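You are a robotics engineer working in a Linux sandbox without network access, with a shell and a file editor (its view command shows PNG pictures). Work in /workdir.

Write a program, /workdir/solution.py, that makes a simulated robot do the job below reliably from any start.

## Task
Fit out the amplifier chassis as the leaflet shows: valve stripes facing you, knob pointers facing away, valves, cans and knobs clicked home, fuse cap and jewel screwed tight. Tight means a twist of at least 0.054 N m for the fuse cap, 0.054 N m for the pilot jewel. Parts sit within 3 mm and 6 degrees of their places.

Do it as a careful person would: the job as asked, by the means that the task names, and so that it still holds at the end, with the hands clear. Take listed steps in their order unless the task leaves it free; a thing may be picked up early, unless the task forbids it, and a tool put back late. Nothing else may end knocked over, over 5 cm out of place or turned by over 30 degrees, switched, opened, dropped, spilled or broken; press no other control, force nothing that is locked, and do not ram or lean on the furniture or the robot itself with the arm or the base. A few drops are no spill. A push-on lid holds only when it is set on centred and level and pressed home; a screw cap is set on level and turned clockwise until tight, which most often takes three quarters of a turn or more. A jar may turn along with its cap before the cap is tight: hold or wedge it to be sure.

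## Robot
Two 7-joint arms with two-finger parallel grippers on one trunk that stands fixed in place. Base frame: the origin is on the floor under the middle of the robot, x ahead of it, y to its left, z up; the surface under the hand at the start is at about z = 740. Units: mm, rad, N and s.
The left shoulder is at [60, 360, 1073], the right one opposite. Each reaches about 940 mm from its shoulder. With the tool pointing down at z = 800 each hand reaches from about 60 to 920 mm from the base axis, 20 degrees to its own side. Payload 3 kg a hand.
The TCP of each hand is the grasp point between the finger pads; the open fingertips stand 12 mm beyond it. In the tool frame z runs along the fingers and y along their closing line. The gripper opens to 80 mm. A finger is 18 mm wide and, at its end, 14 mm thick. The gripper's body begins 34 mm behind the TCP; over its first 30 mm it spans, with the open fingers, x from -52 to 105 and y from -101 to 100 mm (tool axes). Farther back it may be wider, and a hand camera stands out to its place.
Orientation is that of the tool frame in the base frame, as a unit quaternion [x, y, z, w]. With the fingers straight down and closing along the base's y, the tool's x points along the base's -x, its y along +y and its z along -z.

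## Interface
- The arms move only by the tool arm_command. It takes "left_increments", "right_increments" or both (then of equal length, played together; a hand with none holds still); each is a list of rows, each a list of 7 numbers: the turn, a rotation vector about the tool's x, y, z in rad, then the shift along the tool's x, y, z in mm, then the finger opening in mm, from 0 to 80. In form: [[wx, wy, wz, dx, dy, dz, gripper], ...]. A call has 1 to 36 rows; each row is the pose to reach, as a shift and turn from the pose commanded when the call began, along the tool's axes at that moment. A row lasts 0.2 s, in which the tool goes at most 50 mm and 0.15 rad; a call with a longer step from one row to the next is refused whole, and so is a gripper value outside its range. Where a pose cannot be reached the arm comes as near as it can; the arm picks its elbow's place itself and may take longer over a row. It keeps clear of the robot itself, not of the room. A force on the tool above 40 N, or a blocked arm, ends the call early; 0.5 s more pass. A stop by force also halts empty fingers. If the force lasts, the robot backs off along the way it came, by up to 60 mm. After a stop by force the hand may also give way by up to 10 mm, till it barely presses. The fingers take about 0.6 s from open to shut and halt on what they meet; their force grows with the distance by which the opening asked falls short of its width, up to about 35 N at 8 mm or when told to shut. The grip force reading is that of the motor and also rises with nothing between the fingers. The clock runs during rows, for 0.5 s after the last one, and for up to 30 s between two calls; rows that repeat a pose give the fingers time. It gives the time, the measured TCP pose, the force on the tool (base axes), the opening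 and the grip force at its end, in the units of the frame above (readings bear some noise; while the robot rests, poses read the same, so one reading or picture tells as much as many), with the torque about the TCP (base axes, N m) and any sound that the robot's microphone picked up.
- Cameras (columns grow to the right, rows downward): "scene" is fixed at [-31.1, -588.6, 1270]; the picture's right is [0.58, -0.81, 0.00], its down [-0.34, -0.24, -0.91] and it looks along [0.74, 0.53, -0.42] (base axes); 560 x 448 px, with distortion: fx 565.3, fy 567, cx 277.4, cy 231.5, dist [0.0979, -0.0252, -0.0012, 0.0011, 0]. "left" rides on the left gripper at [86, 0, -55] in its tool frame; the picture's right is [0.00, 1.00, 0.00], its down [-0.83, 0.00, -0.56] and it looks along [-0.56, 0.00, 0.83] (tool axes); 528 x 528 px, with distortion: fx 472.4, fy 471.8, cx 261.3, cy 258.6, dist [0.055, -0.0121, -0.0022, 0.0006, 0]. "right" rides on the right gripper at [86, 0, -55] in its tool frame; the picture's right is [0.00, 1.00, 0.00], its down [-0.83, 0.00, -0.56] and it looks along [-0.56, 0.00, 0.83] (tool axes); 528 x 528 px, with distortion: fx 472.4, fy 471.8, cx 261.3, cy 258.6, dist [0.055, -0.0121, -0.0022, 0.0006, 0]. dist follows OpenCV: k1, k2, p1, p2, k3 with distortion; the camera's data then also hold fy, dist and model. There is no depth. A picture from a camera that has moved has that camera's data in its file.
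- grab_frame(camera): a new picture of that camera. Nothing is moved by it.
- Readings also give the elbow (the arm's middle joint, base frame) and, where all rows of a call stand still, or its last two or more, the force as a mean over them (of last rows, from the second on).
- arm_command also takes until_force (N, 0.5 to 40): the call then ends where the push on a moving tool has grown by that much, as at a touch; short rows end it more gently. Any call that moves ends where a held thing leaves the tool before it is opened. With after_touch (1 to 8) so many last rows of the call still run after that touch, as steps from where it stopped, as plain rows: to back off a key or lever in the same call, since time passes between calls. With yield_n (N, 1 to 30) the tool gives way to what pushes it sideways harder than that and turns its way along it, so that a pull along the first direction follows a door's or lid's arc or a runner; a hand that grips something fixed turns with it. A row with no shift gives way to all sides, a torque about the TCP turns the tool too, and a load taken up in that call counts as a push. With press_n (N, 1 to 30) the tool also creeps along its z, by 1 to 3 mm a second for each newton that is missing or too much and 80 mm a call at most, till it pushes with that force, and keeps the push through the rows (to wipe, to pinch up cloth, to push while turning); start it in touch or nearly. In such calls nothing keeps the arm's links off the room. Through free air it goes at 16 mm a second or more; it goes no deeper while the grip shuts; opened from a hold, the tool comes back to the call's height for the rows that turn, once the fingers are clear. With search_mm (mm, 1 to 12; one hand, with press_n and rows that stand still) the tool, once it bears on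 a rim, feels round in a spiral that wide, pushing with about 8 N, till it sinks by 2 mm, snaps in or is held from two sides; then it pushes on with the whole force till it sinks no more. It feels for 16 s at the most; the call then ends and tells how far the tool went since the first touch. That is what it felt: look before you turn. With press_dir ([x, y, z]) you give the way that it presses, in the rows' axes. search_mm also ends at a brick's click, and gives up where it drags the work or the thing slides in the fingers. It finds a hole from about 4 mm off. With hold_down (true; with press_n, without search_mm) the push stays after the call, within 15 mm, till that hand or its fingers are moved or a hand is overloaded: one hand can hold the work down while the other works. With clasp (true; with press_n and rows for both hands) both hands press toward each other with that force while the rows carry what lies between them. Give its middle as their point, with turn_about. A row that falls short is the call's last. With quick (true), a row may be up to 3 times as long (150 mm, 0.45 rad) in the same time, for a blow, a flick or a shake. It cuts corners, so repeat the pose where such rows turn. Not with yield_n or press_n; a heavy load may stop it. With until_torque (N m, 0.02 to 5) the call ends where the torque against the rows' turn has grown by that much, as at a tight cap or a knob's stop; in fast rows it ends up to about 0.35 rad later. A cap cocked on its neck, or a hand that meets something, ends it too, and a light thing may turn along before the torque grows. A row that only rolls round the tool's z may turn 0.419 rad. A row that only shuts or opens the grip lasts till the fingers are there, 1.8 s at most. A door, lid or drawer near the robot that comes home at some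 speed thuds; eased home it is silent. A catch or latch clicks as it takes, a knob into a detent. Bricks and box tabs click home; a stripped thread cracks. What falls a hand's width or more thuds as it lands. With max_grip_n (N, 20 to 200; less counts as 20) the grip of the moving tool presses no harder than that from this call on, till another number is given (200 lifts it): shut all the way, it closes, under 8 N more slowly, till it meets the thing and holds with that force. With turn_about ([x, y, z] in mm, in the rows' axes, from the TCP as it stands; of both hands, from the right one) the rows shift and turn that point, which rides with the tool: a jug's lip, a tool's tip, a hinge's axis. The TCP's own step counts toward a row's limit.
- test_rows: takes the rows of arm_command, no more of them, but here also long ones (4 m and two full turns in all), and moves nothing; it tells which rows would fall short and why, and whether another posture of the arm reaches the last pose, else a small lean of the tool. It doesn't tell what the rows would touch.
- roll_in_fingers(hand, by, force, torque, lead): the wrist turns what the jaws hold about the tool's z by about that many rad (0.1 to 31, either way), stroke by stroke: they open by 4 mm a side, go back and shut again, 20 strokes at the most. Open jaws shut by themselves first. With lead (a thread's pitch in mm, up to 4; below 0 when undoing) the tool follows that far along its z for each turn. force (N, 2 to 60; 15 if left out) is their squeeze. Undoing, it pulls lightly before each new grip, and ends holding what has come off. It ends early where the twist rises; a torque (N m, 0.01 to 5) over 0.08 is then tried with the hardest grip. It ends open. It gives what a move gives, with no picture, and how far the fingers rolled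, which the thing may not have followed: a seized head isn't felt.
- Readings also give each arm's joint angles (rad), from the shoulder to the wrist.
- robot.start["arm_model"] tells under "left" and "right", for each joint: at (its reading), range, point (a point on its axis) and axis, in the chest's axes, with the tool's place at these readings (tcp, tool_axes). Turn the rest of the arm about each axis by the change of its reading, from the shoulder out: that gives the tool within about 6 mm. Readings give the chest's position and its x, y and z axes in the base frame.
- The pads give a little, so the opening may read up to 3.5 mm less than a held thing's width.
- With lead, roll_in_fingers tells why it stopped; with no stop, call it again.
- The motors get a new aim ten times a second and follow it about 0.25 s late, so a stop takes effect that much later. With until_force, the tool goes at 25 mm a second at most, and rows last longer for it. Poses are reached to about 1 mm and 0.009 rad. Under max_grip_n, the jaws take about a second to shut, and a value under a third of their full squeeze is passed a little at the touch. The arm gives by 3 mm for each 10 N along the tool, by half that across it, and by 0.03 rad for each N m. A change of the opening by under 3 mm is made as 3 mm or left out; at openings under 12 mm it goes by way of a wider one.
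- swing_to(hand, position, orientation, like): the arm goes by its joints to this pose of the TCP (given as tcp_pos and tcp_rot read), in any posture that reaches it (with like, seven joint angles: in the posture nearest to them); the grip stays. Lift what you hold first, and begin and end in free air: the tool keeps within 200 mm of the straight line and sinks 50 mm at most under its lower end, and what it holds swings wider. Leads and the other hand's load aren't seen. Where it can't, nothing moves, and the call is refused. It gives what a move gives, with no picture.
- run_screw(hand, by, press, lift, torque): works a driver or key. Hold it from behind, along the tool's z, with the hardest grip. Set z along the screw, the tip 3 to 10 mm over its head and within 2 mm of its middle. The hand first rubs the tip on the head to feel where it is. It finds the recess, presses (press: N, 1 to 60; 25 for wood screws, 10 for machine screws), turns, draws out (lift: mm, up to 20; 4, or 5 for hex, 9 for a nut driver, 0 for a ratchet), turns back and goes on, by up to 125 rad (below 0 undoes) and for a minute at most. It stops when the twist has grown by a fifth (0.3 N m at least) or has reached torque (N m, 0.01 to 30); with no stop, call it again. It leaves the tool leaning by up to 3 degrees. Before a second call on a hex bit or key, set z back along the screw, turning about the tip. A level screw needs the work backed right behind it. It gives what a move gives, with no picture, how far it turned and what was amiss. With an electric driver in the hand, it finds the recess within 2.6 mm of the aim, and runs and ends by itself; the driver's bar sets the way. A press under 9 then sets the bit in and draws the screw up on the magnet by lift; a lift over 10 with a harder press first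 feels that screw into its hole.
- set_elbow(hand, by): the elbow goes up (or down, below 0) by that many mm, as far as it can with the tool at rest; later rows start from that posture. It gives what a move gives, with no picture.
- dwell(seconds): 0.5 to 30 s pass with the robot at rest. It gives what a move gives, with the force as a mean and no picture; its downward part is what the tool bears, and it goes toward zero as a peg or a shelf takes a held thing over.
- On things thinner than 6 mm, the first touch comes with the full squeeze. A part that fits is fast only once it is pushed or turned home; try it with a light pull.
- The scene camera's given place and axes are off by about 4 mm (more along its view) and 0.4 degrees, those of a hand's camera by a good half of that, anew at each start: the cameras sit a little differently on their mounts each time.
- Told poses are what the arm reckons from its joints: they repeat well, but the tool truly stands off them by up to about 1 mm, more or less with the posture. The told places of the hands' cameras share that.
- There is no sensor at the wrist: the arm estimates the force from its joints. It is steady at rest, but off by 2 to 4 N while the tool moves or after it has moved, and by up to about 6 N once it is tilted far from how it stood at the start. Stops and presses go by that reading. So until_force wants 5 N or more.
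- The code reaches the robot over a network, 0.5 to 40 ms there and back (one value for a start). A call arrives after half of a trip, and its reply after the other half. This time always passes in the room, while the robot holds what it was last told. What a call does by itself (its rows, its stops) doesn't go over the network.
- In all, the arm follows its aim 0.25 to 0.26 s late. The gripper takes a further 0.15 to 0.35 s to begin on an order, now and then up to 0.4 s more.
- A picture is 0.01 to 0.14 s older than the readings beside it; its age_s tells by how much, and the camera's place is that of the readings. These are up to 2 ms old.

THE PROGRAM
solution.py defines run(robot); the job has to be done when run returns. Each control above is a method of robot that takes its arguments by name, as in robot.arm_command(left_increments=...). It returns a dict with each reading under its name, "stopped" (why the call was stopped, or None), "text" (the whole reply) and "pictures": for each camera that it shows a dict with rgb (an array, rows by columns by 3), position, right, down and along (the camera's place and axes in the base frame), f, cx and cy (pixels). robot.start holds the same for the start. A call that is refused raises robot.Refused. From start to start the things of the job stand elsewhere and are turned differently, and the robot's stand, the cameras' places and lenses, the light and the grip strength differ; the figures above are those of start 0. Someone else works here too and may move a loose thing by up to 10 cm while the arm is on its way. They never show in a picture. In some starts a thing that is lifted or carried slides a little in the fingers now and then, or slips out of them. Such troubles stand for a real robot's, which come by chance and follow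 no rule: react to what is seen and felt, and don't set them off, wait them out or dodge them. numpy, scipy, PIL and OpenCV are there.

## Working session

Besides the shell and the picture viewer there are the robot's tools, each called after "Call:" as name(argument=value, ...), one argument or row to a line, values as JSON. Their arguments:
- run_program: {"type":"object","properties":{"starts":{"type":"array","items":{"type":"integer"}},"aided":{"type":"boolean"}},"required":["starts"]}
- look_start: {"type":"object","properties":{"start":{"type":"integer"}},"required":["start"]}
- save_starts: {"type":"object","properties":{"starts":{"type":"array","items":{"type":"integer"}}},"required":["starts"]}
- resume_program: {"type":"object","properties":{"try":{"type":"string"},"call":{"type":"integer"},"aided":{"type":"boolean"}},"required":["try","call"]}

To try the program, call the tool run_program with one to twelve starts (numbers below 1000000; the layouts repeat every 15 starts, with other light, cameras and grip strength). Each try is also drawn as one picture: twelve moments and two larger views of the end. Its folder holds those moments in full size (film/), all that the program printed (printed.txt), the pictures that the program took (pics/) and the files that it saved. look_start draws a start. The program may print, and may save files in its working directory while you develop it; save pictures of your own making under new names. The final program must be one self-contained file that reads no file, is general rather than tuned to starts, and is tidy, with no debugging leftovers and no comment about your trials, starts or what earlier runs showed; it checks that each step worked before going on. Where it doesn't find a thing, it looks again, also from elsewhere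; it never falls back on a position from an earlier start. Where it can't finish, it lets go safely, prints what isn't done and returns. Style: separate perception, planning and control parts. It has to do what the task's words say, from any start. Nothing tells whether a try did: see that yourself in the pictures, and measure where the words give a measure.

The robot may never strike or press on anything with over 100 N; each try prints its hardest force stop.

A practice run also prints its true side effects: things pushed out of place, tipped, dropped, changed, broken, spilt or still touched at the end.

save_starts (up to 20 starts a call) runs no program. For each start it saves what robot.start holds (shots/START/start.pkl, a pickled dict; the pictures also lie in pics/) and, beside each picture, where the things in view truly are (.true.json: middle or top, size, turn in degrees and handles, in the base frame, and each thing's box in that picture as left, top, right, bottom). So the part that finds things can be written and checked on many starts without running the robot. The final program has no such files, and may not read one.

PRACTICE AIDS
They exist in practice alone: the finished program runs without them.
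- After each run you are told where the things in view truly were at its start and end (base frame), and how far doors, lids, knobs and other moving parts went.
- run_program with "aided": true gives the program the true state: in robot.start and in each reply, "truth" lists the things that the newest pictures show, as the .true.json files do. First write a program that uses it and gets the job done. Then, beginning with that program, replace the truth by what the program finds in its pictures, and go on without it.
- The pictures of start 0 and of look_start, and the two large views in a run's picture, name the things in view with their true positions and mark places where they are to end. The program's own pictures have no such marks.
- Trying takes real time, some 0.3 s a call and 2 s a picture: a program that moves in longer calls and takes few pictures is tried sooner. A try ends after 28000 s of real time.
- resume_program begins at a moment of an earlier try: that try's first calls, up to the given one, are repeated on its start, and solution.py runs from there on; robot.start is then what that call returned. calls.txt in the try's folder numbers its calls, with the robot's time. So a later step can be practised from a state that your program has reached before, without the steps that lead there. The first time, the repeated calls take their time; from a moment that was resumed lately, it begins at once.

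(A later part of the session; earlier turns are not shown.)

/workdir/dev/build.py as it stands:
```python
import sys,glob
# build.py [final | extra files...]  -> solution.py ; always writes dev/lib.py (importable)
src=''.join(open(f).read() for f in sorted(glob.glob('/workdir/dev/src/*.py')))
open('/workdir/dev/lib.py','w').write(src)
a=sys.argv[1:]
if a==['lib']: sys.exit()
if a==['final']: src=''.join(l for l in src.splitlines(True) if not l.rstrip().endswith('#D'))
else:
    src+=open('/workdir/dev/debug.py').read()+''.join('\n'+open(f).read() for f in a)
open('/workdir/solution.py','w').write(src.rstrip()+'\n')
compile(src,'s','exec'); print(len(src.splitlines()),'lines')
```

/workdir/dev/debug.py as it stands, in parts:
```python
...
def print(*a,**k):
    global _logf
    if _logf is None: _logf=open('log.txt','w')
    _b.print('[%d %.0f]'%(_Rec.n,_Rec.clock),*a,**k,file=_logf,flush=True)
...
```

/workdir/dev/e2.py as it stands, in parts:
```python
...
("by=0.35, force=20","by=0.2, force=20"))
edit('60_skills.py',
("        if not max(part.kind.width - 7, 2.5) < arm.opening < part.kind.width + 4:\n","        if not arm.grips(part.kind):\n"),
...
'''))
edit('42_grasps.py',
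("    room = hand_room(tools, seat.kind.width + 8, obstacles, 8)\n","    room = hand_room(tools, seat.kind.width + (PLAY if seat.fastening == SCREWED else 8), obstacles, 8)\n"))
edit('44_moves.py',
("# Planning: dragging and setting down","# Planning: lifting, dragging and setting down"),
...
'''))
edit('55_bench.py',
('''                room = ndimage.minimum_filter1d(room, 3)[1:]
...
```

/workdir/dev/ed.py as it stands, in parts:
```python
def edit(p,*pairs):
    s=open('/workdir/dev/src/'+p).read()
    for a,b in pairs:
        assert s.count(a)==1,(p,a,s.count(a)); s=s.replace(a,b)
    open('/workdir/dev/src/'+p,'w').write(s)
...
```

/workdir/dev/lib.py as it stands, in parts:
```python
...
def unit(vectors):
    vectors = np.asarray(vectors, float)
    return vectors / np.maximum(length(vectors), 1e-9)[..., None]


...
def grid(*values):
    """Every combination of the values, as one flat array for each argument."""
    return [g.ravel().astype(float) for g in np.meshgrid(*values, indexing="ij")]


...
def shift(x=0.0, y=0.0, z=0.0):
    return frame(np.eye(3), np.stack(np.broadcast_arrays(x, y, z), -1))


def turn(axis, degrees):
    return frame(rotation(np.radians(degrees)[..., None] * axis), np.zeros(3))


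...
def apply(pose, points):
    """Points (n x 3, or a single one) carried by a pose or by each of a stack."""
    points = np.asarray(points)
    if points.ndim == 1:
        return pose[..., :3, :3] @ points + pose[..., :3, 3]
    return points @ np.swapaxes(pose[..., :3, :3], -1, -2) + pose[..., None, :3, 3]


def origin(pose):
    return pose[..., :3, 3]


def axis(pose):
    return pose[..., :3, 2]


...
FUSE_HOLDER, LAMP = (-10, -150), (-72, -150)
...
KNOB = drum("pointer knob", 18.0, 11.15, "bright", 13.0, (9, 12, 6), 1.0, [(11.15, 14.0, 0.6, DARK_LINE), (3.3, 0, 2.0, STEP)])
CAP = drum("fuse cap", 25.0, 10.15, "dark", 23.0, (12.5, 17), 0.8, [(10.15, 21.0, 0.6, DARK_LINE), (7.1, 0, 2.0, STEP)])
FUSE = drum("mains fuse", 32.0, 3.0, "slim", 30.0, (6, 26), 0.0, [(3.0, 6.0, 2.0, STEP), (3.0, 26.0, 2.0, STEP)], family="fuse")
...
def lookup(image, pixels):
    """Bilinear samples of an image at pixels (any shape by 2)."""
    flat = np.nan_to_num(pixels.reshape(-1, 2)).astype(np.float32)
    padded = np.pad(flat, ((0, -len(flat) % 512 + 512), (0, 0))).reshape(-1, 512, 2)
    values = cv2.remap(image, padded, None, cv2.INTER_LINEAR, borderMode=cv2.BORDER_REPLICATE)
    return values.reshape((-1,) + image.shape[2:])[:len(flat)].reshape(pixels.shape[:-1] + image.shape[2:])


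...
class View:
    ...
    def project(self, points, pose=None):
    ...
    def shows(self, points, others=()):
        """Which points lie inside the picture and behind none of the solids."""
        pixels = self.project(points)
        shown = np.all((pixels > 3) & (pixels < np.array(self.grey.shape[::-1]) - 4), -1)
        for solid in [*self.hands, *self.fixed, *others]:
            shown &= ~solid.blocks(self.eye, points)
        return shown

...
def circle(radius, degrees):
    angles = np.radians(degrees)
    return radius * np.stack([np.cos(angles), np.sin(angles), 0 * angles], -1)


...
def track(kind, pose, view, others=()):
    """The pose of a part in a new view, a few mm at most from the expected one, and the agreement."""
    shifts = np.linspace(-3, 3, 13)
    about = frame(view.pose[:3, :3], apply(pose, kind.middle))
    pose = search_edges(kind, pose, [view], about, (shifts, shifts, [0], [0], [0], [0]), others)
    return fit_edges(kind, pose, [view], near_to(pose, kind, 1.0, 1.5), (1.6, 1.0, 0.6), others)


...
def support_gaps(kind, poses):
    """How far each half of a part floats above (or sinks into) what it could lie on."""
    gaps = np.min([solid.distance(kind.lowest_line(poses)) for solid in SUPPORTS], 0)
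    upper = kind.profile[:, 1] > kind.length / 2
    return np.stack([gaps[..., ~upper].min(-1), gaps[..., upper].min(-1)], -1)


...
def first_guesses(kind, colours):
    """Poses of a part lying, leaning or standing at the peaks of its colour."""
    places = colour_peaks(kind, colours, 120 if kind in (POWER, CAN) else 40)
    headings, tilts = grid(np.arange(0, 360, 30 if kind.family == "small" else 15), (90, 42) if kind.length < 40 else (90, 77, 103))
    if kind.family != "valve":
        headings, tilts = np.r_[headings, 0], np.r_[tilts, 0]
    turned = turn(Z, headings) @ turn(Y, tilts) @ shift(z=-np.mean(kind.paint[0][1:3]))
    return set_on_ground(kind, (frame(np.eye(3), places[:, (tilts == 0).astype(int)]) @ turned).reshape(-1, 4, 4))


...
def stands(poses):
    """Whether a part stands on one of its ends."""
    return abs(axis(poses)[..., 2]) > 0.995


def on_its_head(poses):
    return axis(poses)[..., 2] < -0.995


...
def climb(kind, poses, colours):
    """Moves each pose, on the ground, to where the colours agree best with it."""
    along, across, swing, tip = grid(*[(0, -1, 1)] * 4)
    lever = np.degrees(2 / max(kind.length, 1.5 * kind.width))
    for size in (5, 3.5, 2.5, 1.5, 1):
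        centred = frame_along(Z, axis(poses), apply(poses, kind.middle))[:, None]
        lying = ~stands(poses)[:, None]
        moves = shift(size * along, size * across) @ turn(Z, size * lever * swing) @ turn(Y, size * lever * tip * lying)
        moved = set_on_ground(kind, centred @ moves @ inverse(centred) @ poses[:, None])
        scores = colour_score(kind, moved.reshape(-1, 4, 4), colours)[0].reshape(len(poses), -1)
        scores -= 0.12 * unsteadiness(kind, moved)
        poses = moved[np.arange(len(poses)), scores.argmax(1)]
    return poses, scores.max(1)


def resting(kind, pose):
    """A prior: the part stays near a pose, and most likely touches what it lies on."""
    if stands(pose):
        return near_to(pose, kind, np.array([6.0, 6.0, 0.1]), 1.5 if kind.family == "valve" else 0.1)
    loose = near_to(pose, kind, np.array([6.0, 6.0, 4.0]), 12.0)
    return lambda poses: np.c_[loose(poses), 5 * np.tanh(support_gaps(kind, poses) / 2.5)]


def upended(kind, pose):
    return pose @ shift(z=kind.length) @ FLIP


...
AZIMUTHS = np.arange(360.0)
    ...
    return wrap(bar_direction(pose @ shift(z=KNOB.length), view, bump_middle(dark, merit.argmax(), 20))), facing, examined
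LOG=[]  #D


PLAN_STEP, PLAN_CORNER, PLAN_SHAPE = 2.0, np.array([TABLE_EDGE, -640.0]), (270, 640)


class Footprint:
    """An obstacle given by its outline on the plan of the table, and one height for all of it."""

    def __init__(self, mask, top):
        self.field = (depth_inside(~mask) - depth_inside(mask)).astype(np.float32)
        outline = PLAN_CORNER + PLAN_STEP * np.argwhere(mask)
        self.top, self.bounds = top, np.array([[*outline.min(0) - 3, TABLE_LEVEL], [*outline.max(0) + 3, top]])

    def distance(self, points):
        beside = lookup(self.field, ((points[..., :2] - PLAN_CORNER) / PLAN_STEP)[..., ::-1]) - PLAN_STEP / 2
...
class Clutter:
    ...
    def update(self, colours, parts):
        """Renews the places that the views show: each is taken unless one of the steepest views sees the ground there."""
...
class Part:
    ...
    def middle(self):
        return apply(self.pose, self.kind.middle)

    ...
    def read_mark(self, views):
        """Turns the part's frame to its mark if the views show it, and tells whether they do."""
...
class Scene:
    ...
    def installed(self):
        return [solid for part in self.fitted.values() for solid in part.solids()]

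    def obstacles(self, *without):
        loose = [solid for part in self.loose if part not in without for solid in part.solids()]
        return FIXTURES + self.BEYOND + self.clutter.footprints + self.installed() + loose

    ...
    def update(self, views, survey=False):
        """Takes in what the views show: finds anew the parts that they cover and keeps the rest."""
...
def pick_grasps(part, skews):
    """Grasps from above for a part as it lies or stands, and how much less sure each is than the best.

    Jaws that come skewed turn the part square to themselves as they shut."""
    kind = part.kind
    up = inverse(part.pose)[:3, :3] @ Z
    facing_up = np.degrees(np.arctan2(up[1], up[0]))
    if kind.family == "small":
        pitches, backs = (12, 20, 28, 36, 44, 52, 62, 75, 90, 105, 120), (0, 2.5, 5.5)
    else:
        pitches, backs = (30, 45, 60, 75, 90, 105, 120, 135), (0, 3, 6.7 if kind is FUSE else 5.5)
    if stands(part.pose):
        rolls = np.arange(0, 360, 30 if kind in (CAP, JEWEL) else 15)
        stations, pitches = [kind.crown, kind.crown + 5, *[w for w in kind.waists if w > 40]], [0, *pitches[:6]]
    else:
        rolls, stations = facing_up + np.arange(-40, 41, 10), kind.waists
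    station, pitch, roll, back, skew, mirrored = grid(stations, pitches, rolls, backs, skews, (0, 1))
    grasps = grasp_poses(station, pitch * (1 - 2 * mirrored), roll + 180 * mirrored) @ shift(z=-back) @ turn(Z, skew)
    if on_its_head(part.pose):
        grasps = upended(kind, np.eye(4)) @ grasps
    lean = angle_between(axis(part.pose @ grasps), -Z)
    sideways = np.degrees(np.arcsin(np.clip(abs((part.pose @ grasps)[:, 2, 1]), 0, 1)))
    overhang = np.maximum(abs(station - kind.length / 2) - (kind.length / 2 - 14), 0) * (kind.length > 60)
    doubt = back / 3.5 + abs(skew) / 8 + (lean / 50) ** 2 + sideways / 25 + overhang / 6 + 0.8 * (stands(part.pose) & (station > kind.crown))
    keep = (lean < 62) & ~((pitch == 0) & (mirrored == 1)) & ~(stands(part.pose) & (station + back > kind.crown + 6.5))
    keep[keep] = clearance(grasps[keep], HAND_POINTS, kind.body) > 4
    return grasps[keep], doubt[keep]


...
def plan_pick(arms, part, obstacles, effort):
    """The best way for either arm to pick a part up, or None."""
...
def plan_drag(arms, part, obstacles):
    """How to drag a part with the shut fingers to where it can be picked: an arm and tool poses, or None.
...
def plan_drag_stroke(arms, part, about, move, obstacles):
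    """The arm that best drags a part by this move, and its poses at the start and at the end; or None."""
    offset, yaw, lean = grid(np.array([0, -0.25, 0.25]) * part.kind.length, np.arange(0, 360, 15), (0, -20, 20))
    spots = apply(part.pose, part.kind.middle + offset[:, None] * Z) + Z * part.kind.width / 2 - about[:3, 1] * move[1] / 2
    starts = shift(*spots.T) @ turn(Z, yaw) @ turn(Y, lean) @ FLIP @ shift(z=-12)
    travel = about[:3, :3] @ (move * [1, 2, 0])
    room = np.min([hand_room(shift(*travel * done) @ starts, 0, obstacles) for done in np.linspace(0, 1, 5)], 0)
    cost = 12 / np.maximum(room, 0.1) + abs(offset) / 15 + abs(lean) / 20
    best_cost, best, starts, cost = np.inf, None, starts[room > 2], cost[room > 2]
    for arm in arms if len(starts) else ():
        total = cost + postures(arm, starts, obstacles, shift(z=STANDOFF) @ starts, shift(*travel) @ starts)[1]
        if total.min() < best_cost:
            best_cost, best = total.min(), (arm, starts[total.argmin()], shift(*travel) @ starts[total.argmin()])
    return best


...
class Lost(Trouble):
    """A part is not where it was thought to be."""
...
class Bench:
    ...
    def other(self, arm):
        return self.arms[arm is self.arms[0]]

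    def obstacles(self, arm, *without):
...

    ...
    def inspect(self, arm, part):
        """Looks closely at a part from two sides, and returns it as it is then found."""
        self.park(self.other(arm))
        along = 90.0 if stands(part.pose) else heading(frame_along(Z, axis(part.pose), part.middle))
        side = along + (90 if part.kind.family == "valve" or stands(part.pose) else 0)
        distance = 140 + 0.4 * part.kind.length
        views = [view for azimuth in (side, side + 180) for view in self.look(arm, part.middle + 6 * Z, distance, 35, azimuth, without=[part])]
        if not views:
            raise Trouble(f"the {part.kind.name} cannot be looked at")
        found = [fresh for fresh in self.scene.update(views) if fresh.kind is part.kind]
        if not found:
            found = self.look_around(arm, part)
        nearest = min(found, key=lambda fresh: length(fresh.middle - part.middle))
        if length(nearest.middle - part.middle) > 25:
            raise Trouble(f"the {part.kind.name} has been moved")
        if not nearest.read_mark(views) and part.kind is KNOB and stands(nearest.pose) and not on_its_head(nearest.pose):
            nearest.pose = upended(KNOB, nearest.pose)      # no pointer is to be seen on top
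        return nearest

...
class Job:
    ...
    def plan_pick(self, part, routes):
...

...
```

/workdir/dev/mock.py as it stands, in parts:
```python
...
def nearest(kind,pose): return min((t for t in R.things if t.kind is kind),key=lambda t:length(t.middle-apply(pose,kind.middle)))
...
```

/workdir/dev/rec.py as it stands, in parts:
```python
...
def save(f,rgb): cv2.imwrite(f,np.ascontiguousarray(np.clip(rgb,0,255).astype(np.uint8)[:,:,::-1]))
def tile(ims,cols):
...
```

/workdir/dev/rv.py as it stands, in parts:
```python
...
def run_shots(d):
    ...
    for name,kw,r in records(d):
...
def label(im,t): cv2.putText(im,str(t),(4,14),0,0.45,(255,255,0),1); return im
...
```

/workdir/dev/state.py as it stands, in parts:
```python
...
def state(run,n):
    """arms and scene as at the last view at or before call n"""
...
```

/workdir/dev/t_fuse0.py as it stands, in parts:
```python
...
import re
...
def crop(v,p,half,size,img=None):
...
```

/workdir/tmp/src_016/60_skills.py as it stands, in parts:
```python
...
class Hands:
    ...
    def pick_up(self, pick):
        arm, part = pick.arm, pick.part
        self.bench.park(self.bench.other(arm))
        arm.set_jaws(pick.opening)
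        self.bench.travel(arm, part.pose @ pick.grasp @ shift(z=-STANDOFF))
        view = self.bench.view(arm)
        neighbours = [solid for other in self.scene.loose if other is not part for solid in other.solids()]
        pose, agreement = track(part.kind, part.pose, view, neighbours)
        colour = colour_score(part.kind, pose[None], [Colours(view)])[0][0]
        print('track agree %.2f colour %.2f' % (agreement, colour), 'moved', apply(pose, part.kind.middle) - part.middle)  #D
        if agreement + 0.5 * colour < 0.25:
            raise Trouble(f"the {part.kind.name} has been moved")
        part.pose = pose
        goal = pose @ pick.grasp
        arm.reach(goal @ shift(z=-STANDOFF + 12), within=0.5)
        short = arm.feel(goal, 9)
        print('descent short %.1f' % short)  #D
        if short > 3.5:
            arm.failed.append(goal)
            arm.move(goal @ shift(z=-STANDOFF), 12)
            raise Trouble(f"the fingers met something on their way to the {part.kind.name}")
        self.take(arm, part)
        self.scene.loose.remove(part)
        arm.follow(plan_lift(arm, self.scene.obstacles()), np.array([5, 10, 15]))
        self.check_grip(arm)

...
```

```bash
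cd /workdir/dev; cat > e1.py <<'E'
from ed import *
edit('34_find.py',
 ("    headings, tilts = grid(np.arange(0, 360, 30 if kind.family == \"small\" else 15), (90, 42) if kind.length < 40 else (90, 77, 103))\n",
  "    tilts = {\"small\": (90, 42), \"fuse\": (90,)}.get(kind.family, (90, 77, 103))\n    headings, tilts = grid(np.arange(0, 360, 30 if kind.family == \"small\" else 15), tilts)\n"),
 ("        lying = ~stands(poses)[:, None]\n        moves = shift(size * along, size * across) @ turn(Z, size * lever * swing) @ turn(Y, size * lever * tip * lying)\n",
  "        may_lean = ~stands(poses)[:, None] & (kind is not FUSE)\n        moves = shift(size * along, size * across) @ turn(Z, size * lever * swing) @ turn(Y, size * lever * tip * may_lean)\n"),
 ("    return lambda poses: np.c_[loose(poses), 5 * np.tanh(support_gaps(kind, poses) / 2.5)]\n",
  "    firmness = 40 if kind is FUSE else 5\n    return lambda poses: np.c_[loose(poses), firmness * np.tanh(support_gaps(kind, poses) / 2.5)]\n"))
edit('44_moves.py',
 ("    offset, yaw, lean = grid(np.array([0, -0.25, 0.25]) * part.kind.length, np.arange(0, 360, 15), (0, -20, 20))\n",
  "    shares = np.array([0, -0.25, 0.25, *(part.kind is FUSE) * [-0.45, 0.45, -0.6, 0.6]])\n    offset, yaw, lean = grid(shares * part.kind.length, np.arange(0, 360, 15), (0, -20, 20))\n"))
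edit('42_grasps.py',("(0, 3, 6.7 if kind is FUSE else 5.5)","(0, 3, 6.9 if kind is FUSE else 5.5)"))
edit('36_marks.py',("LOG=[]  #D\n",'''LOG=[]  #D


def is_reversed(kind, pose, views):
    """Whether the end that is taken for the top of a knob or a cap looks more hollow than the other."""
    rings = np.concatenate([circle(radius, AZIMUTHS[::15]) for radius in ((1.6, 7.0) if kind is KNOB else (3.0, 8.3))])
    hollowness = [[], []]
    for end, view in itertools.product((0, 1), views):
        points = apply(pose, rings + end * kind.length * Z)
        if (2 * end - 1) * axis(pose) @ unit(view.eye - points[0]) > 0.28 and view.shows(points).all():
            bore, face = lookup(view.grey, view.project(points)).reshape(2, -1)
            hollowness[end].append(np.percentile(face, 40) - np.percentile(bore, 70))
    bottom, top = (max(seen, default=0.15) for seen in hollowness)
    return top > bottom + 0.1
'''))
edit('55_bench.py',
 ('side = along + (90 if part.kind.family == "valve" or stands(part.pose) else 0)','side = along + (90 if part.kind.family in ("valve", "fuse") or stands(part.pose) else 0)'),
 ('''        if not nearest.read_mark(views) and part.kind is KNOB and stands(nearest.pose) and not on_its_head(nearest.pose):
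            nearest.pose = upended(KNOB, nearest.pose)      # no pointer is to be seen on top
''','''        if not nearest.read_mark(views) and part.kind in (KNOB, CAP) and is_reversed(part.kind, nearest.pose, views):
            nearest.pose = upended(part.kind, nearest.pose)
            nearest.read_mark(views)
'''))
E
PYTHONPATH=. python3 e1.py; python3 build.py lib
cat > t_fd.py <<'E'
from state import *
import lib
for run,n in (('016_start0',202),('016_start9',189),('016_start5',138),('016_start7',136),('016_start2',177),('016_start2',136)):
    b=state(run,n); S=run_shots(run); ns=[m for m in S if m<=n][-2:]
    b.scene.update([S[m].view() for m in ns])
    part=[p for p in b.scene.loose if p.kind is FUSE][0]; obs=b.scene.obstacles(part)
    pick=plan_pick(b.arms,part,obs,lambda *a:1); d=plan_drag(b.arms,part,obs)
    print(run,part.middle.round(1),axis(part.pose).round(2),pick and round(pick.cost,1),d and (origin(d[1]).round(),origin(d[2]).round()))
E
OMP_NUM_THREADS=1 python3 t_fd.py
```

```text
016_start0 [   0.6 -255.1  -50. ] [-0.48  0.88 -0.  ] 10.0 (array([   1., -255.,  -35.]), array([  10., -273.,  -35.]))
016_start9 [  45.3 -246.2  -50. ] [-0.53  0.85 -0.  ] 10.1 (array([  53., -258.,  -35.]), array([  59., -269.,  -35.]))
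016_start5 [  44.8 -240.3  -50. ] [-0.51  0.86 -0.  ] None (array([  55., -257.,  -35.]), array([  77., -295.,  -35.]))
016_start7 [  12.5 -252.7  -50. ] [ 0.  1. -0.] None (array([  15., -275.,  -36.]), array([  15., -301.,  -36.]))
016_start2 [-140.  -231.3  -50. ] [0.01 1.   0.  ] 5.0 (array([-140., -231.,  -35.]), array([-140., -243.,  -35.]))
016_start2 [  60.6 -249.9  -50. ] [ 0.51 -0.86 -0.  ] 6.4 (array([  72., -260.,  -35.]), array([  52., -265.,  -35.]))
```

```bash
cd /workdir/dev; grep -h "SEATED mains" ../runs/01[2-6]_*/log.txt | awk '{print $9,$10,$11,$12,$13,$14,$15,$16,$17}' | tr '\n' ';' | cut -c1-2500; cat > t_fs.py <<'E'
from t_fuse0 import *
import sys
ims=[]
for run in ['016_start2','016_start0','016_start9','016_start4','016_start14','016_start1','014_start112','014_start113','014_start114','014_start116','014_start117','014_start118']:
    S=run_shots(run); n=[int(l[1:].split()[0]) for l in open(f'/workdir/runs/{run}/log.txt') if 'SEATED mains' in l][0]
    v=S[n].view(); ims.append(label(crop(v,np.array([-10,-150,22.]),26,190),run[-3:]))
save('/workdir/tmp/m.png',tile(ims,6))
E
rm -f ../tmp/m.png; OMP_NUM_THREADS=1 python3 t_fs.py
```

```text
agree 0.31 off [-2.2 -2.4 -1.8] tilt 0.5 yaw;agree 0.39 off [-0.7 -0.4 -0.3] tilt 0.4 yaw;agree 0.43 off [-0.3 -0.7 -0.4] tilt 0.2 yaw;agree 0.42 off [-0.5 -0.3 -0.3] tilt 0.4 yaw;agree 0.37 off [ 0.3 -0.5 -0.5] tilt 0.2;agree 0.34 off [-0.9 0.9 -0.8] tilt 0.2 yaw;agree 0.34 off [-1.2 1.1 -1. ] tilt 0.0;agree 0.37 off [-0.1 -0.3 -0.1] tilt 0.4 yaw;agree 0.36 off [-1.6 0.8 -1. ] tilt 0.7;agree 0.32 off [-1.5 1.1 -1.1] tilt 0.5 yaw;agree 0.40 off [-0.8 -0.3 -0.5] tilt 0.6 yaw;agree 0.43 off [-0.2 -0.1 -0.2] tilt 0.7 yaw;agree 0.38 off [-0.7 -0.7 -0.4] tilt 0.6 yaw;agree 0.31 off [ 0.2 -0.4 -0.1] tilt 0.2;agree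 0.29 off [-1.5 0.8 -0.8] tilt 0.3 yaw;agree 0.34 off [-0.3 -0.4 -0.1] tilt 0.7 yaw;agree 0.42 off [-0.5 -0.7 -0.3] tilt 0.5 yaw;agree 0.44 off [-0.3 0.1 -0.3] tilt 0.5 yaw;agree 0.36 off [-0.8 -0.7 -0.5] tilt 0.4 yaw;agree 0.42 off [-0.7 -0.4 -0.4] tilt 0.5 yaw;agree 0.31 off [-1.5 -0.9 -1.3] tilt 0.2 yaw;agree 0.46 off [-0.4 -0.1 -0.2] tilt 0.1 yaw;agree 0.27 off [ 1.2 -2. 0. ] tilt;agree 0.38 off [-0.8 -0.2 -0.3] tilt 0.5 yaw;agree 0.37 off [-0.5 -0.2 -0.5] tilt 0.8 yaw;agree 0.38 off [-0.4 0.2 -0.3] tilt 0.3 yaw;
```

View /workdir/tmp/m.png

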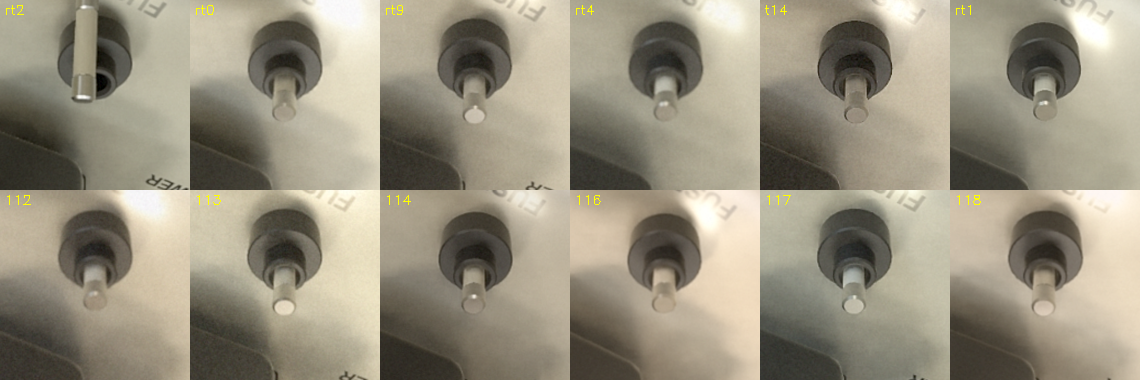

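```bash
cd /workdir/dev; cat > t_fs.py <<'E'
from t_fuse0 import *
import sys
for run in sorted(os.path.basename(d) for d in glob.glob('/workdir/runs/01[346]_*')):
    ns=[int(l[1:].split()[0]) for l in open(f'/workdir/runs/{run}/log.txt') if 'SEATED mains' in l]
    if not ns: continue
    v=run_shots(run)[ns[0]].view(); run_shots.cache_clear()
    mouth,collar=(lookup(v.grey,v.project(apply(shift(*FUSE_HOLDER,z),circle(r,AZIMUTHS[::20])))) for r,z in ((1.0,19),(8,11)))
    print(run[-3:],'%.2f %.2f;'%(mouth.min()-np.median(collar),np.median(mouth)-np.median(collar)),end=' ')
E
OMP_NUM_THREADS=1 python3 t_fs.py; cat src/50_control.py
```

```text
103 0.63 0.73; 104 0.42 0.49; 106 -0.01 0.15; 107 0.54 0.67; 108 0.23 0.31; 109 -0.08 0.02; 112 0.47 0.82; 113 0.56 0.63; 114 0.86 0.93; 116 0.71 0.79; 117 0.93 1.01; 118 0.58 0.61; 120 0.30 0.35; 121 0.90 0.98; rt0 0.21 0.36; rt1 0.35 0.94; t10 0.45 0.54; t14 0.49 0.70; rt2 -2.03 0.16; rt4 0.57 1.03; rt6 0.18 0.44; rt9 0.68 0.77; 

# =============================================================================
# Control: one arm
# =============================================================================

class Trouble(Exception):
    """A step did not work out."""


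class Lost(Trouble):
    """A part is not where it was thought to be."""


class Arm:
    """One arm with its gripper and camera."""

    MOST_ROWS = 36
    GIVE = 0.35         # mm by which the arm gives way to each newton along the tool

    def __init__(self, robot, side):
        self.robot, self.side, self.reading = robot, side, robot.start
        self.base, self.jaws, self.mount, self.mat_tone = np.eye(4), WIDE_OPEN, CAMERA, None
        self.chain, self.part, self.sounds = None, None, []
        self.failed = []        # poses at which steps for the present seat have gone wrong
        self.reckon_from(np.eye(4))

    def reckon_from(self, place):
        """Makes this pose the origin of all poses that the arm takes and tells."""
        start = self.robot.start
        self.base = inverse(place) @ self.base
        chest = frame(np.array(start["chest axes"], float).T, start["chest position"])
        self.chain = Chain(start["arm_model"][self.side], self.base @ chest)

    def read(self, name):
        return np.array(self.reading[f"{self.side}_{name}"], float)

    @property
    def pose(self):
        return self.base @ frame(Rotation.from_quat(self.read("tcp_rot")).as_matrix(), self.read("tcp_pos"))

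    @property
    def joints(self):
        return self.read("joint angles")

    @property
    def opening(self):
        return float(self.read("opening"))

    @property
    def force(self):
        return self.base[:3, :3] @ self.read("force")

    def send(self, control, **arguments):
        try:
            self.reading = control(**arguments)
        except self.robot.Refused as refusal:
            raise Trouble(f"a move of the {self.side} arm was refused: {refusal}") from refusal
        self.sounds += [line for line in self.reading["text"].splitlines() if line.startswith("heard")]
        if self.part and not self.jaws and (not self.grips(self.part.kind) or "left the tool" in (self.reading["stopped"] or "")):
            kind, self.part = self.part.kind, None
            self.set_jaws(kind.width + PLAY)
            raise Lost(f"the {kind.name} left the {self.side} hand")

    def grips(self, kind):
        """Whether the shut jaws stand as far apart as a part of this kind is wide."""
        return max(kind.width - 8, 2.0) < self.opening < kind.width + 4

    def raise_elbow(self):
        """Brings the elbow, which strays as the hand moves about, back to its highest place."""
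        highest = self.chain.solve(self.pose[None], self.joints, rewind=False)[0][0]
        rise = np.diff(self.chain.forward(np.array([self.joints, highest]))[1][:, 3, 2])[0]
        if rise > 8:
            before, t0 = self.pose, self.reading.get("clock", 0)  #D
            self.send(self.robot.set_elbow, hand=self.side, by=float(rise + 5))
            print('elbow', self.side, 'rise %.0f' % rise, 'off', np.round(self.joints - highest, 2).tolist(), 'moved', np.round(gap(before, self.pose), 2).tolist())  #D

    def command(self, poses, **options):
        """Sends one row for each pose; tells whether all of them ran."""
        for first in range(0, len(poses), self.MOST_ROWS):
            chunk = poses[first:first + self.MOST_ROWS]
            steps = inverse(self.pose) @ chunk
            rows = np.c_[rotation_vector(steps), origin(steps), np.full(len(chunk), self.jaws)]
            self.send(self.robot.arm_command, **{f"{self.side}_increments": rows.tolist()}, **options)
            distance, angle = gap(chunk[-1], self.pose)
            if self.reading["stopped"] or distance > 12 or angle > 4:
                return False
        return True

    def follow(self, path, speed=40.0, turn_speed=7.0, **options):
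        """Goes through the poses of a path after its first, which is about where the tool is."""
        return self.command(paced(np.r_[[self.pose], path[1:]], speed, turn_speed), **options)

    def move(self, goal, speed=40.0, turn_speed=7.0, **options):
        return self.follow(np.array([self.pose, goal]), speed, turn_speed, **options)

    def reach(self, goal, speed=15.0, within=0.25):
        """Moves to a pose in free air, and trims what is left over."""
        for _ in range(3):
            distance, angle = gap(self.pose, goal)
            if (distance < within and angle < within) or not self.move(goal, speed, 5.0):
                break
        return gap(self.pose, goal)[0] < 2.5

    def feel(self, goal, force, speed=5.0):
        """Moves towards a pose until something is in the way, and tells how far short of it that was."""
        for _ in range(4):
            before = gap(self.pose, goal)[0]
            if self.move(goal, speed, until_force=force) or before - gap(self.pose, goal)[0] < 1.0:
                break
        return gap(self.pose, goal)[0]

    def stay(self, rows=1, **options):
        return self.command(np.array([self.pose] * rows), **options)

    def set_jaws(self, opening, **options):
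        self.jaws = float(min(opening, WIDE_OPEN))
        self.stay(**options)

    def press(self, force, path=None, **options):
        """Pushes straight down, standing or along a path, and then takes the load off again."""
        self.command(np.array([self.pose] * 8) if path is None else path, press_n=force, press_dir=(-self.pose[2, :3]).tolist(), **options)
        print('   pressing', self.force, np.round(self.read("wrist_torque"), 2).tolist())  #D
        self.move(shift(z=self.GIVE * np.clip(self.force[2], 0, force)) @ self.pose, 2.5, until_force=5)

    def resists_twist(self, torque):
        """Whether what is between the fingers holds against this clockwise twist; the jaws end open."""
        self.send(self.robot.roll_in_fingers, hand=self.side, by=0.2, force=20, torque=torque, lead=THREAD_PITCH)
        return "twist" in (self.reading["stopped"] or "")

    def picture(self):
        return self.robot.grab_frame(camera=self.side)["pictures"][self.side]
```

```bash
cd /workdir/dev; cat > e1.py <<'E'
from ed import *
edit('36_marks.py',("    return top > bottom + 0.1\n",'''    return top > bottom + 0.1


def holder_is_empty(view):
    """Whether the black bore of the fuse holder is to be seen, which a fuse in it would hide."""
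    mouth, collar = (lookup(view.grey, view.project(apply(shift(*FUSE_HOLDER, height), circle(radius, AZIMUTHS[::20]))))
                     for radius, height in ((1.0, 19), (8.0, 11)))
    return mouth.min() < np.median(collar) - 0.9
'''))
edit('60_skills.py',("        view = self.bench.view(arm)\n        pose, agreement = track(seat.kind, seat.pose, view, self.scene.installed())\n",
"        view = self.bench.view(arm)\n        if seat.kind is FUSE and holder_is_empty(view):\n            raise Lost(\"the fuse is not in its holder\")\n        pose, agreement = track(seat.kind, seat.pose, view, self.scene.installed())\n"))
E
PYTHONPATH=. python3 e1.py; python3 build.py lib; cat runmock.sh; cat debug.py | head -80
```

```text
# runmock.sh SEED SLIP layouts...
export OMP_NUM_THREADS=1; s=$1; p=$2; shift; shift; echo "$@" | tr ' ' '\n' | xargs -P2 -I{} python3 mock.py {} $s $p 2>&1

# ---------------------------------------------------------------- development only
import builtins as _b, pickle as _pk, time as _time, traceback as _tb
np.set_printoptions(precision=1,suppress=True,linewidth=200)
_logf=None
def print(*a,**k):
    global _logf
    if _logf is None: _logf=open('log.txt','w')
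    _b.print('[%d %.0f]'%(_Rec.n,_Rec.clock),*a,**k,file=_logf,flush=True)
class _Rec:
    n=0; clock=0; truth=None
    def __init__(s,r):
        s._r=r; s.start=r.start; s.Refused=r.Refused; s.f=open('rec.pkl','wb'); s._put('start',{},r.start)
    def _put(s,name,kw,r):
        d={k:v for k,v in r.items() if k!='pictures'}
        d['pictures']={c:{k:v for k,v in p.items() if k!='rgb'} for c,p in (r.get('pictures') or {}).items()}
        _pk.dump((name,kw,d),s.f); s.f.flush()
        if r.get('truth'): _Rec.truth=r['truth']
        _Rec.clock=r.get('clock',_Rec.clock)
    def __getattr__(s,name):
        def call(**kw):
            try: r=getattr(s._r,name)(**kw)
            except s._r.Refused as e:
                print('REFUSED',name,e); _pk.dump((name,kw,{'refused':str(e)}),s.f); raise
            _Rec.n+=1; s._put(name,kw,r)
            ex=[l for l in r['text'].split('\n') if l and not l.startswith(('left_','right_','chest','clock','left joints','right joints','taken','every row','stops so far')) and 'changed by as much' not in l]
            if ex: print('   >>',name,[e[:160] for e in ex])
            return r
        return call
def GRIP(grip):
    g=inverse(grip); a=-axis(g); pitch=angle_between(a,Z); cam=g[:3,0]
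    return 's%.0f p%.0f r%.0f'%(apply(g,Z*3)[2],pitch*np.sign(-g[2,0]+1e-6),np.degrees(np.arctan2(-g[0,1],g[1,1]))%360-180)
def TRUTH(bench,part):
    a=bench.arms[0] if not bench.arms[1].part else bench.arms[1]
    mine='%s %s ax %s mk %s%.0f'%(part.kind.name.split()[0],part.middle,np.round(axis(part.pose),2).tolist(),'' if part.marked else '?',heading(part.pose))
    T=[t for t in (_Rec.truth or []) if t['name']==part.kind.name]
    if not T: print('   mine',mine); return
    t=min(T,key=lambda t:length(apply(a.base,np.array(t['centre'],float))-part.middle))
    print('   mine',mine,'| err',part.middle-apply(a.base,np.array(t['centre'],float)),'true yaw',t['yaw'],'tilt',t['tilt'],'my tilt %.0f'%angle_between(axis(part.pose),Z))
def SHOW(bench):
    for a in bench.arms: print(a.side,'chassis',origin(inverse(a.base)),'mount',origin(a.mount))
    print('loose',[(p.kind.name.split()[0][:4]+p.kind.name.split()[-1][0],*p.middle[:2].astype(int).tolist()) for p in bench.scene.loose])
def GIVE_UP(job,seat): print('GAVE UP',seat); _b.print('GAVE UP',seat)
LIMIT=2800; ONLY=None
def OVERTIME(): return _Rec.clock>LIMIT
def SKIP(seat): return ONLY is not None and SEATS.index(seat) not in ONLY
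_view=Bench.view
def _logged_view(self,arm):
    v=_view(self,arm)
    _pk.dump(('view',{},dict(refused=1,side=arm.side,tool=v.tool,mount=v.mount,base=arm.base,opening=arm.opening,mat_tone=arm.mat_tone,other=(self.other(arm).pose,self.other(arm).opening),n=_Rec.n,
        held=[(a.side,a.part.kind.name,a.part.grip,a.pose) for a in self.arms if a.part],loose=[(p.kind.name,p.pose) for p in self.scene.loose] if self.scene else [],
        fitted=[SEATS.index(s) for s in self.scene.fitted] if self.scene else [])),arm.robot.f)
    return v
Bench.view=_logged_view
_run=run
def run(robot):
    t=_time.time()
    try: _run(_Rec(robot))
    except Exception:
        print(_tb.format_exc()); _b.print(_tb.format_exc()[-600:])
    import resource; print('real %.0f cpu %.0f peak MB %d'%(_time.time()-t,_time.process_time(),resource.getrusage(resource.RUSAGE_SELF).ru_maxrss//1024))
```

```bash
cd /workdir/dev; time bash runmock.sh 71 0.15 0 3 5 7 | cut -c1-200 | tail -20
```

```text
Still running in the background as job /tmp/bash_jobs.1000/3508a1fe1814 (pid 23090).
```

```bash
cat /tmp/bash_jobs.1000/3508a1fe1814/stdout /tmp/bash_jobs.1000/3508a1fe1814/stderr; cd /workdir; for l in 0 3 5 7; do grep -c . tmp/mock_${l}_71.txt; grep "GAVE\|Traceback\|All parts\|Not done" tmp/mock_${l}_71.txt | cut -c1-200; done; cd dev; python3 build.py; wc ../solution.py
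```

```text
3 71 seated 16/16 sim 1529 cpu 89 calls 867 pics 212 elbows 25 MB 162 {'slide': 8, 'SLIP OUT': 2, 'drop': 2}
5 71 seated 16/16 sim 1787 cpu 119 calls 1009 pics 246 elbows 45 MB 162 {'slide': 4, 'SLIP OUT': 4, 'drop': 2, 'collision': 2}
7 71 seated 16/16 sim 1718 cpu 99 calls 999 pics 239 elbows 35 MB 162 {'slide': 11, 'SLIP OUT': 2, 'drop': 1, 'collision': 1}
0 71 seated 3/16 sim 1116 cpu 599 calls 385 pics 142 elbows 10 MB 162 {'slide': 1, 'SLIP OUT': 1, 'drop': 1, 'GAVE UP': 1}

real	10m11.518s
user	16m7.886s
sys	0m0.935s
182
[383 1092]    !! GAVE UP power valve at (62, -84)
[385 1116] Not done: power valve at (62, -84), rectifier valve at (-10, -56), preamp valve at (-10, 140), preamp valve at (-10, 60), screening can at (-10, 140), screening can at (-10, 60), mains fuse
333
[867 1529] All parts are fitted.
379
[1009 1787] All parts are fitted.
379
[999 1718] All parts are fitted.
2642 lines
  2642  16518 136805 ../solution.py
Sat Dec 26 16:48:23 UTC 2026
```

```bash
cd /workdir; grep -v "   mine\|elbow\|grip \|track\|descent\|pressing\|touch\|pressed" tmp/mock_0_71.txt | cut -c1-170 | sed -n 12,50p; grep -h -B3 "collision" tmp/mock_5_71.txt tmp/mock_7_71.txt | cut -c1-170
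```

```text
[102 192] visits ['s87 p0 r-38', 's87 p0 r38', 's87 p0 r-12']
[111 207] take right power valve opening 31.799999999999997
[127 230] SEATED power valve at (62, 28) agree 0.50 off [-0.3 -0.5  0.2] tilt 0.0 yaw -0.4
[127 230] ===== power valve at (62, -28)
[133 248] PICK ('left', 's18 p90 r180', np.float64(46.8), 'cost 2.9 effort 1.1')
[139 262] take left power valve opening 31.799999999999997
[141 263] visits ['s87 p0 r-38', 's87 p0 r38', 's87 p0 r0']
[147 275] visits ['s87 p0 r-38', 's87 p0 r38', 's87 p0 r-12']
[151 277] visits ['s87 p0 r38', 's87 p0 r-38', 's87 p0 r45']
[158 285] take right power valve opening 31.799999999999997
[163 293] visits ['s24 p90 r45', 's24 p90 r90', 's24 p90 r-135']
[171 304] take left power valve opening 31.799999999999997
[176 313] visits ['s87 p0 r38', 's87 p0 r-38', 's87 p0 r0']
[183 322] take right power valve opening 31.799999999999997
[198 346] SEATED power valve at (62, -28) agree 0.50 off [ 0.2 -0.2 -0.1] tilt 0.0 yaw -0.6
[198 346] ===== power valve at (62, -84)
[204 364] PICK ('left', 's87 p0 r165', np.float64(46.8), 'cost 3.7 effort 2.1')
[210 371] take left power valve opening 31.799999999999997
[212 373] visits ['s24 p90 r0', 's24 p90 r135', 's24 p90 r-180']
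[220 386] take right power valve opening 31.799999999999997
[225 395] visits ['s87 p0 r-38', 's87 p0 r38', 's87 p0 r0']
[232 403] take left power valve opening 31.799999999999997
[237 415]    !! SLIP OUT power valve [-109.6  -14.9  107.4]
[237 415]    !! drop power valve -115.9182920262341
[239 417] power valve at (62, -84): the power valve left the left hand
[263 450] PICK None
[263 450] DRAG None
[263 450] power valve at (62, -84): the power valve cannot be got at
[267 470] PICK None
[267 470] DRAG None
[267 470] power valve at (62, -84): the power valve cannot be got at
[271 493] PICK None
[271 493] DRAG None
[271 493] power valve at (62, -84): the power valve cannot be got at
[275 511] PICK None
[275 511] DRAG None
[275 511] power valve at (62, -84): the power valve cannot be got at
[279 533] PICK None
[279 533] DRAG None
[246 411] descent short 0.0
[247 412] take left power valve opening 31.799999999999997
[247 415]    !! SLIP OUT power valve [-162.5  351.4  -45.5]
[248 417]    !! collision left -15.2 [-148.   321.2  -34.1] [(-38, array([-175.6,  347.3,  -36.6]))]
[249 417] power valve at (62, -84): the power valve left the left hand
[249 420]    !! collision left -15.6 [-167.3  436.3  365. ] [(-38, array([-175.6,  347.3,  -36.6]))]
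--
[714 1235] take left pointer knob opening 21.3
[714 1238]    !! SLIP OUT pointer knob [-149.6 -228.5  -44. ]
[716 1239] pointer knob at (-72, 155): the pointer knob left the left hand
[716 1245]    !! collision left -2.0 [-219.7  484.6  365.7] [(-20, array([-149.5, -228.4,  -44. ]))]
```

```bash
cd /workdir; grep "^\[26[37] " tmp/mock_0_71.txt | cut -c1-200; grep -n "def drop" -A28 dev/mock.py | cut -c1-220; cat dev/t_hard.py | head -30
```

```text
[263 450] PICK None
[263 450] DRAG None
[263 450] power valve at (62, -84): the power valve cannot be got at
[267 470] PICK None
[267 470] DRAG None
[267 470] power valve at (62, -84): the power valve cannot be got at
# pick feasibility of every part in the order of the leaflet, under pose noise
from lib import *; from rec import records; import pickle,types,sys,time
np.set_printoptions(precision=1,suppress=True,linewidth=200)
KN={k.name:k for k in KINDS}
def setup(st):
    C=pickle.load(open(f'/workdir/tmp/set{st}.pkl','rb'))['left']['C']; r=types.SimpleNamespace(start=records(f'/workdir/runs/008_start{st}')[0][2])
    arms=[Arm(r,s) for s in ('right','left')]
    for a in arms: a.reckon_from(C)
    sc=Scene(); sc.clutter=pickle.load(open(f'/workdir/tmp/clut{st}.pkl','rb')); sc.loose=[Part(KN[n],p) for n,p,*_ in pickle.load(open(f'/workdir/tmp/det{st}.pkl','rb'))]
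    return arms,sc
if __name__=='__main__':
    arms,sc=setup(1); sc.fitted={s:Part(s.kind,s.pose) for s in SEATS[:8]}; sc.loose=[p for p in sc.loose if p.kind.family!='valve']
    for p in sc.loose:
        if p.kind is CAN:
            ob=sc.obstacles(p); g=clear_grasps(p,ob); g2=clear_grasps(p,ob,(0,-12,12)); print(p.middle,len(g[0]),g[2][:4],len(g2[0]),g2[2][:4])
            t=time.time(); pk=plan_pick(arms,p,ob,lambda *a:0); print(pk and pk.cost); m,ab=free_drags(p,ob); print(len(m),[x[:2].round().tolist() for x in m]); d=plan_drag(arms,p,ob); print(d and (origin(d[1]),origin(d[2])),time.time()-t)
```

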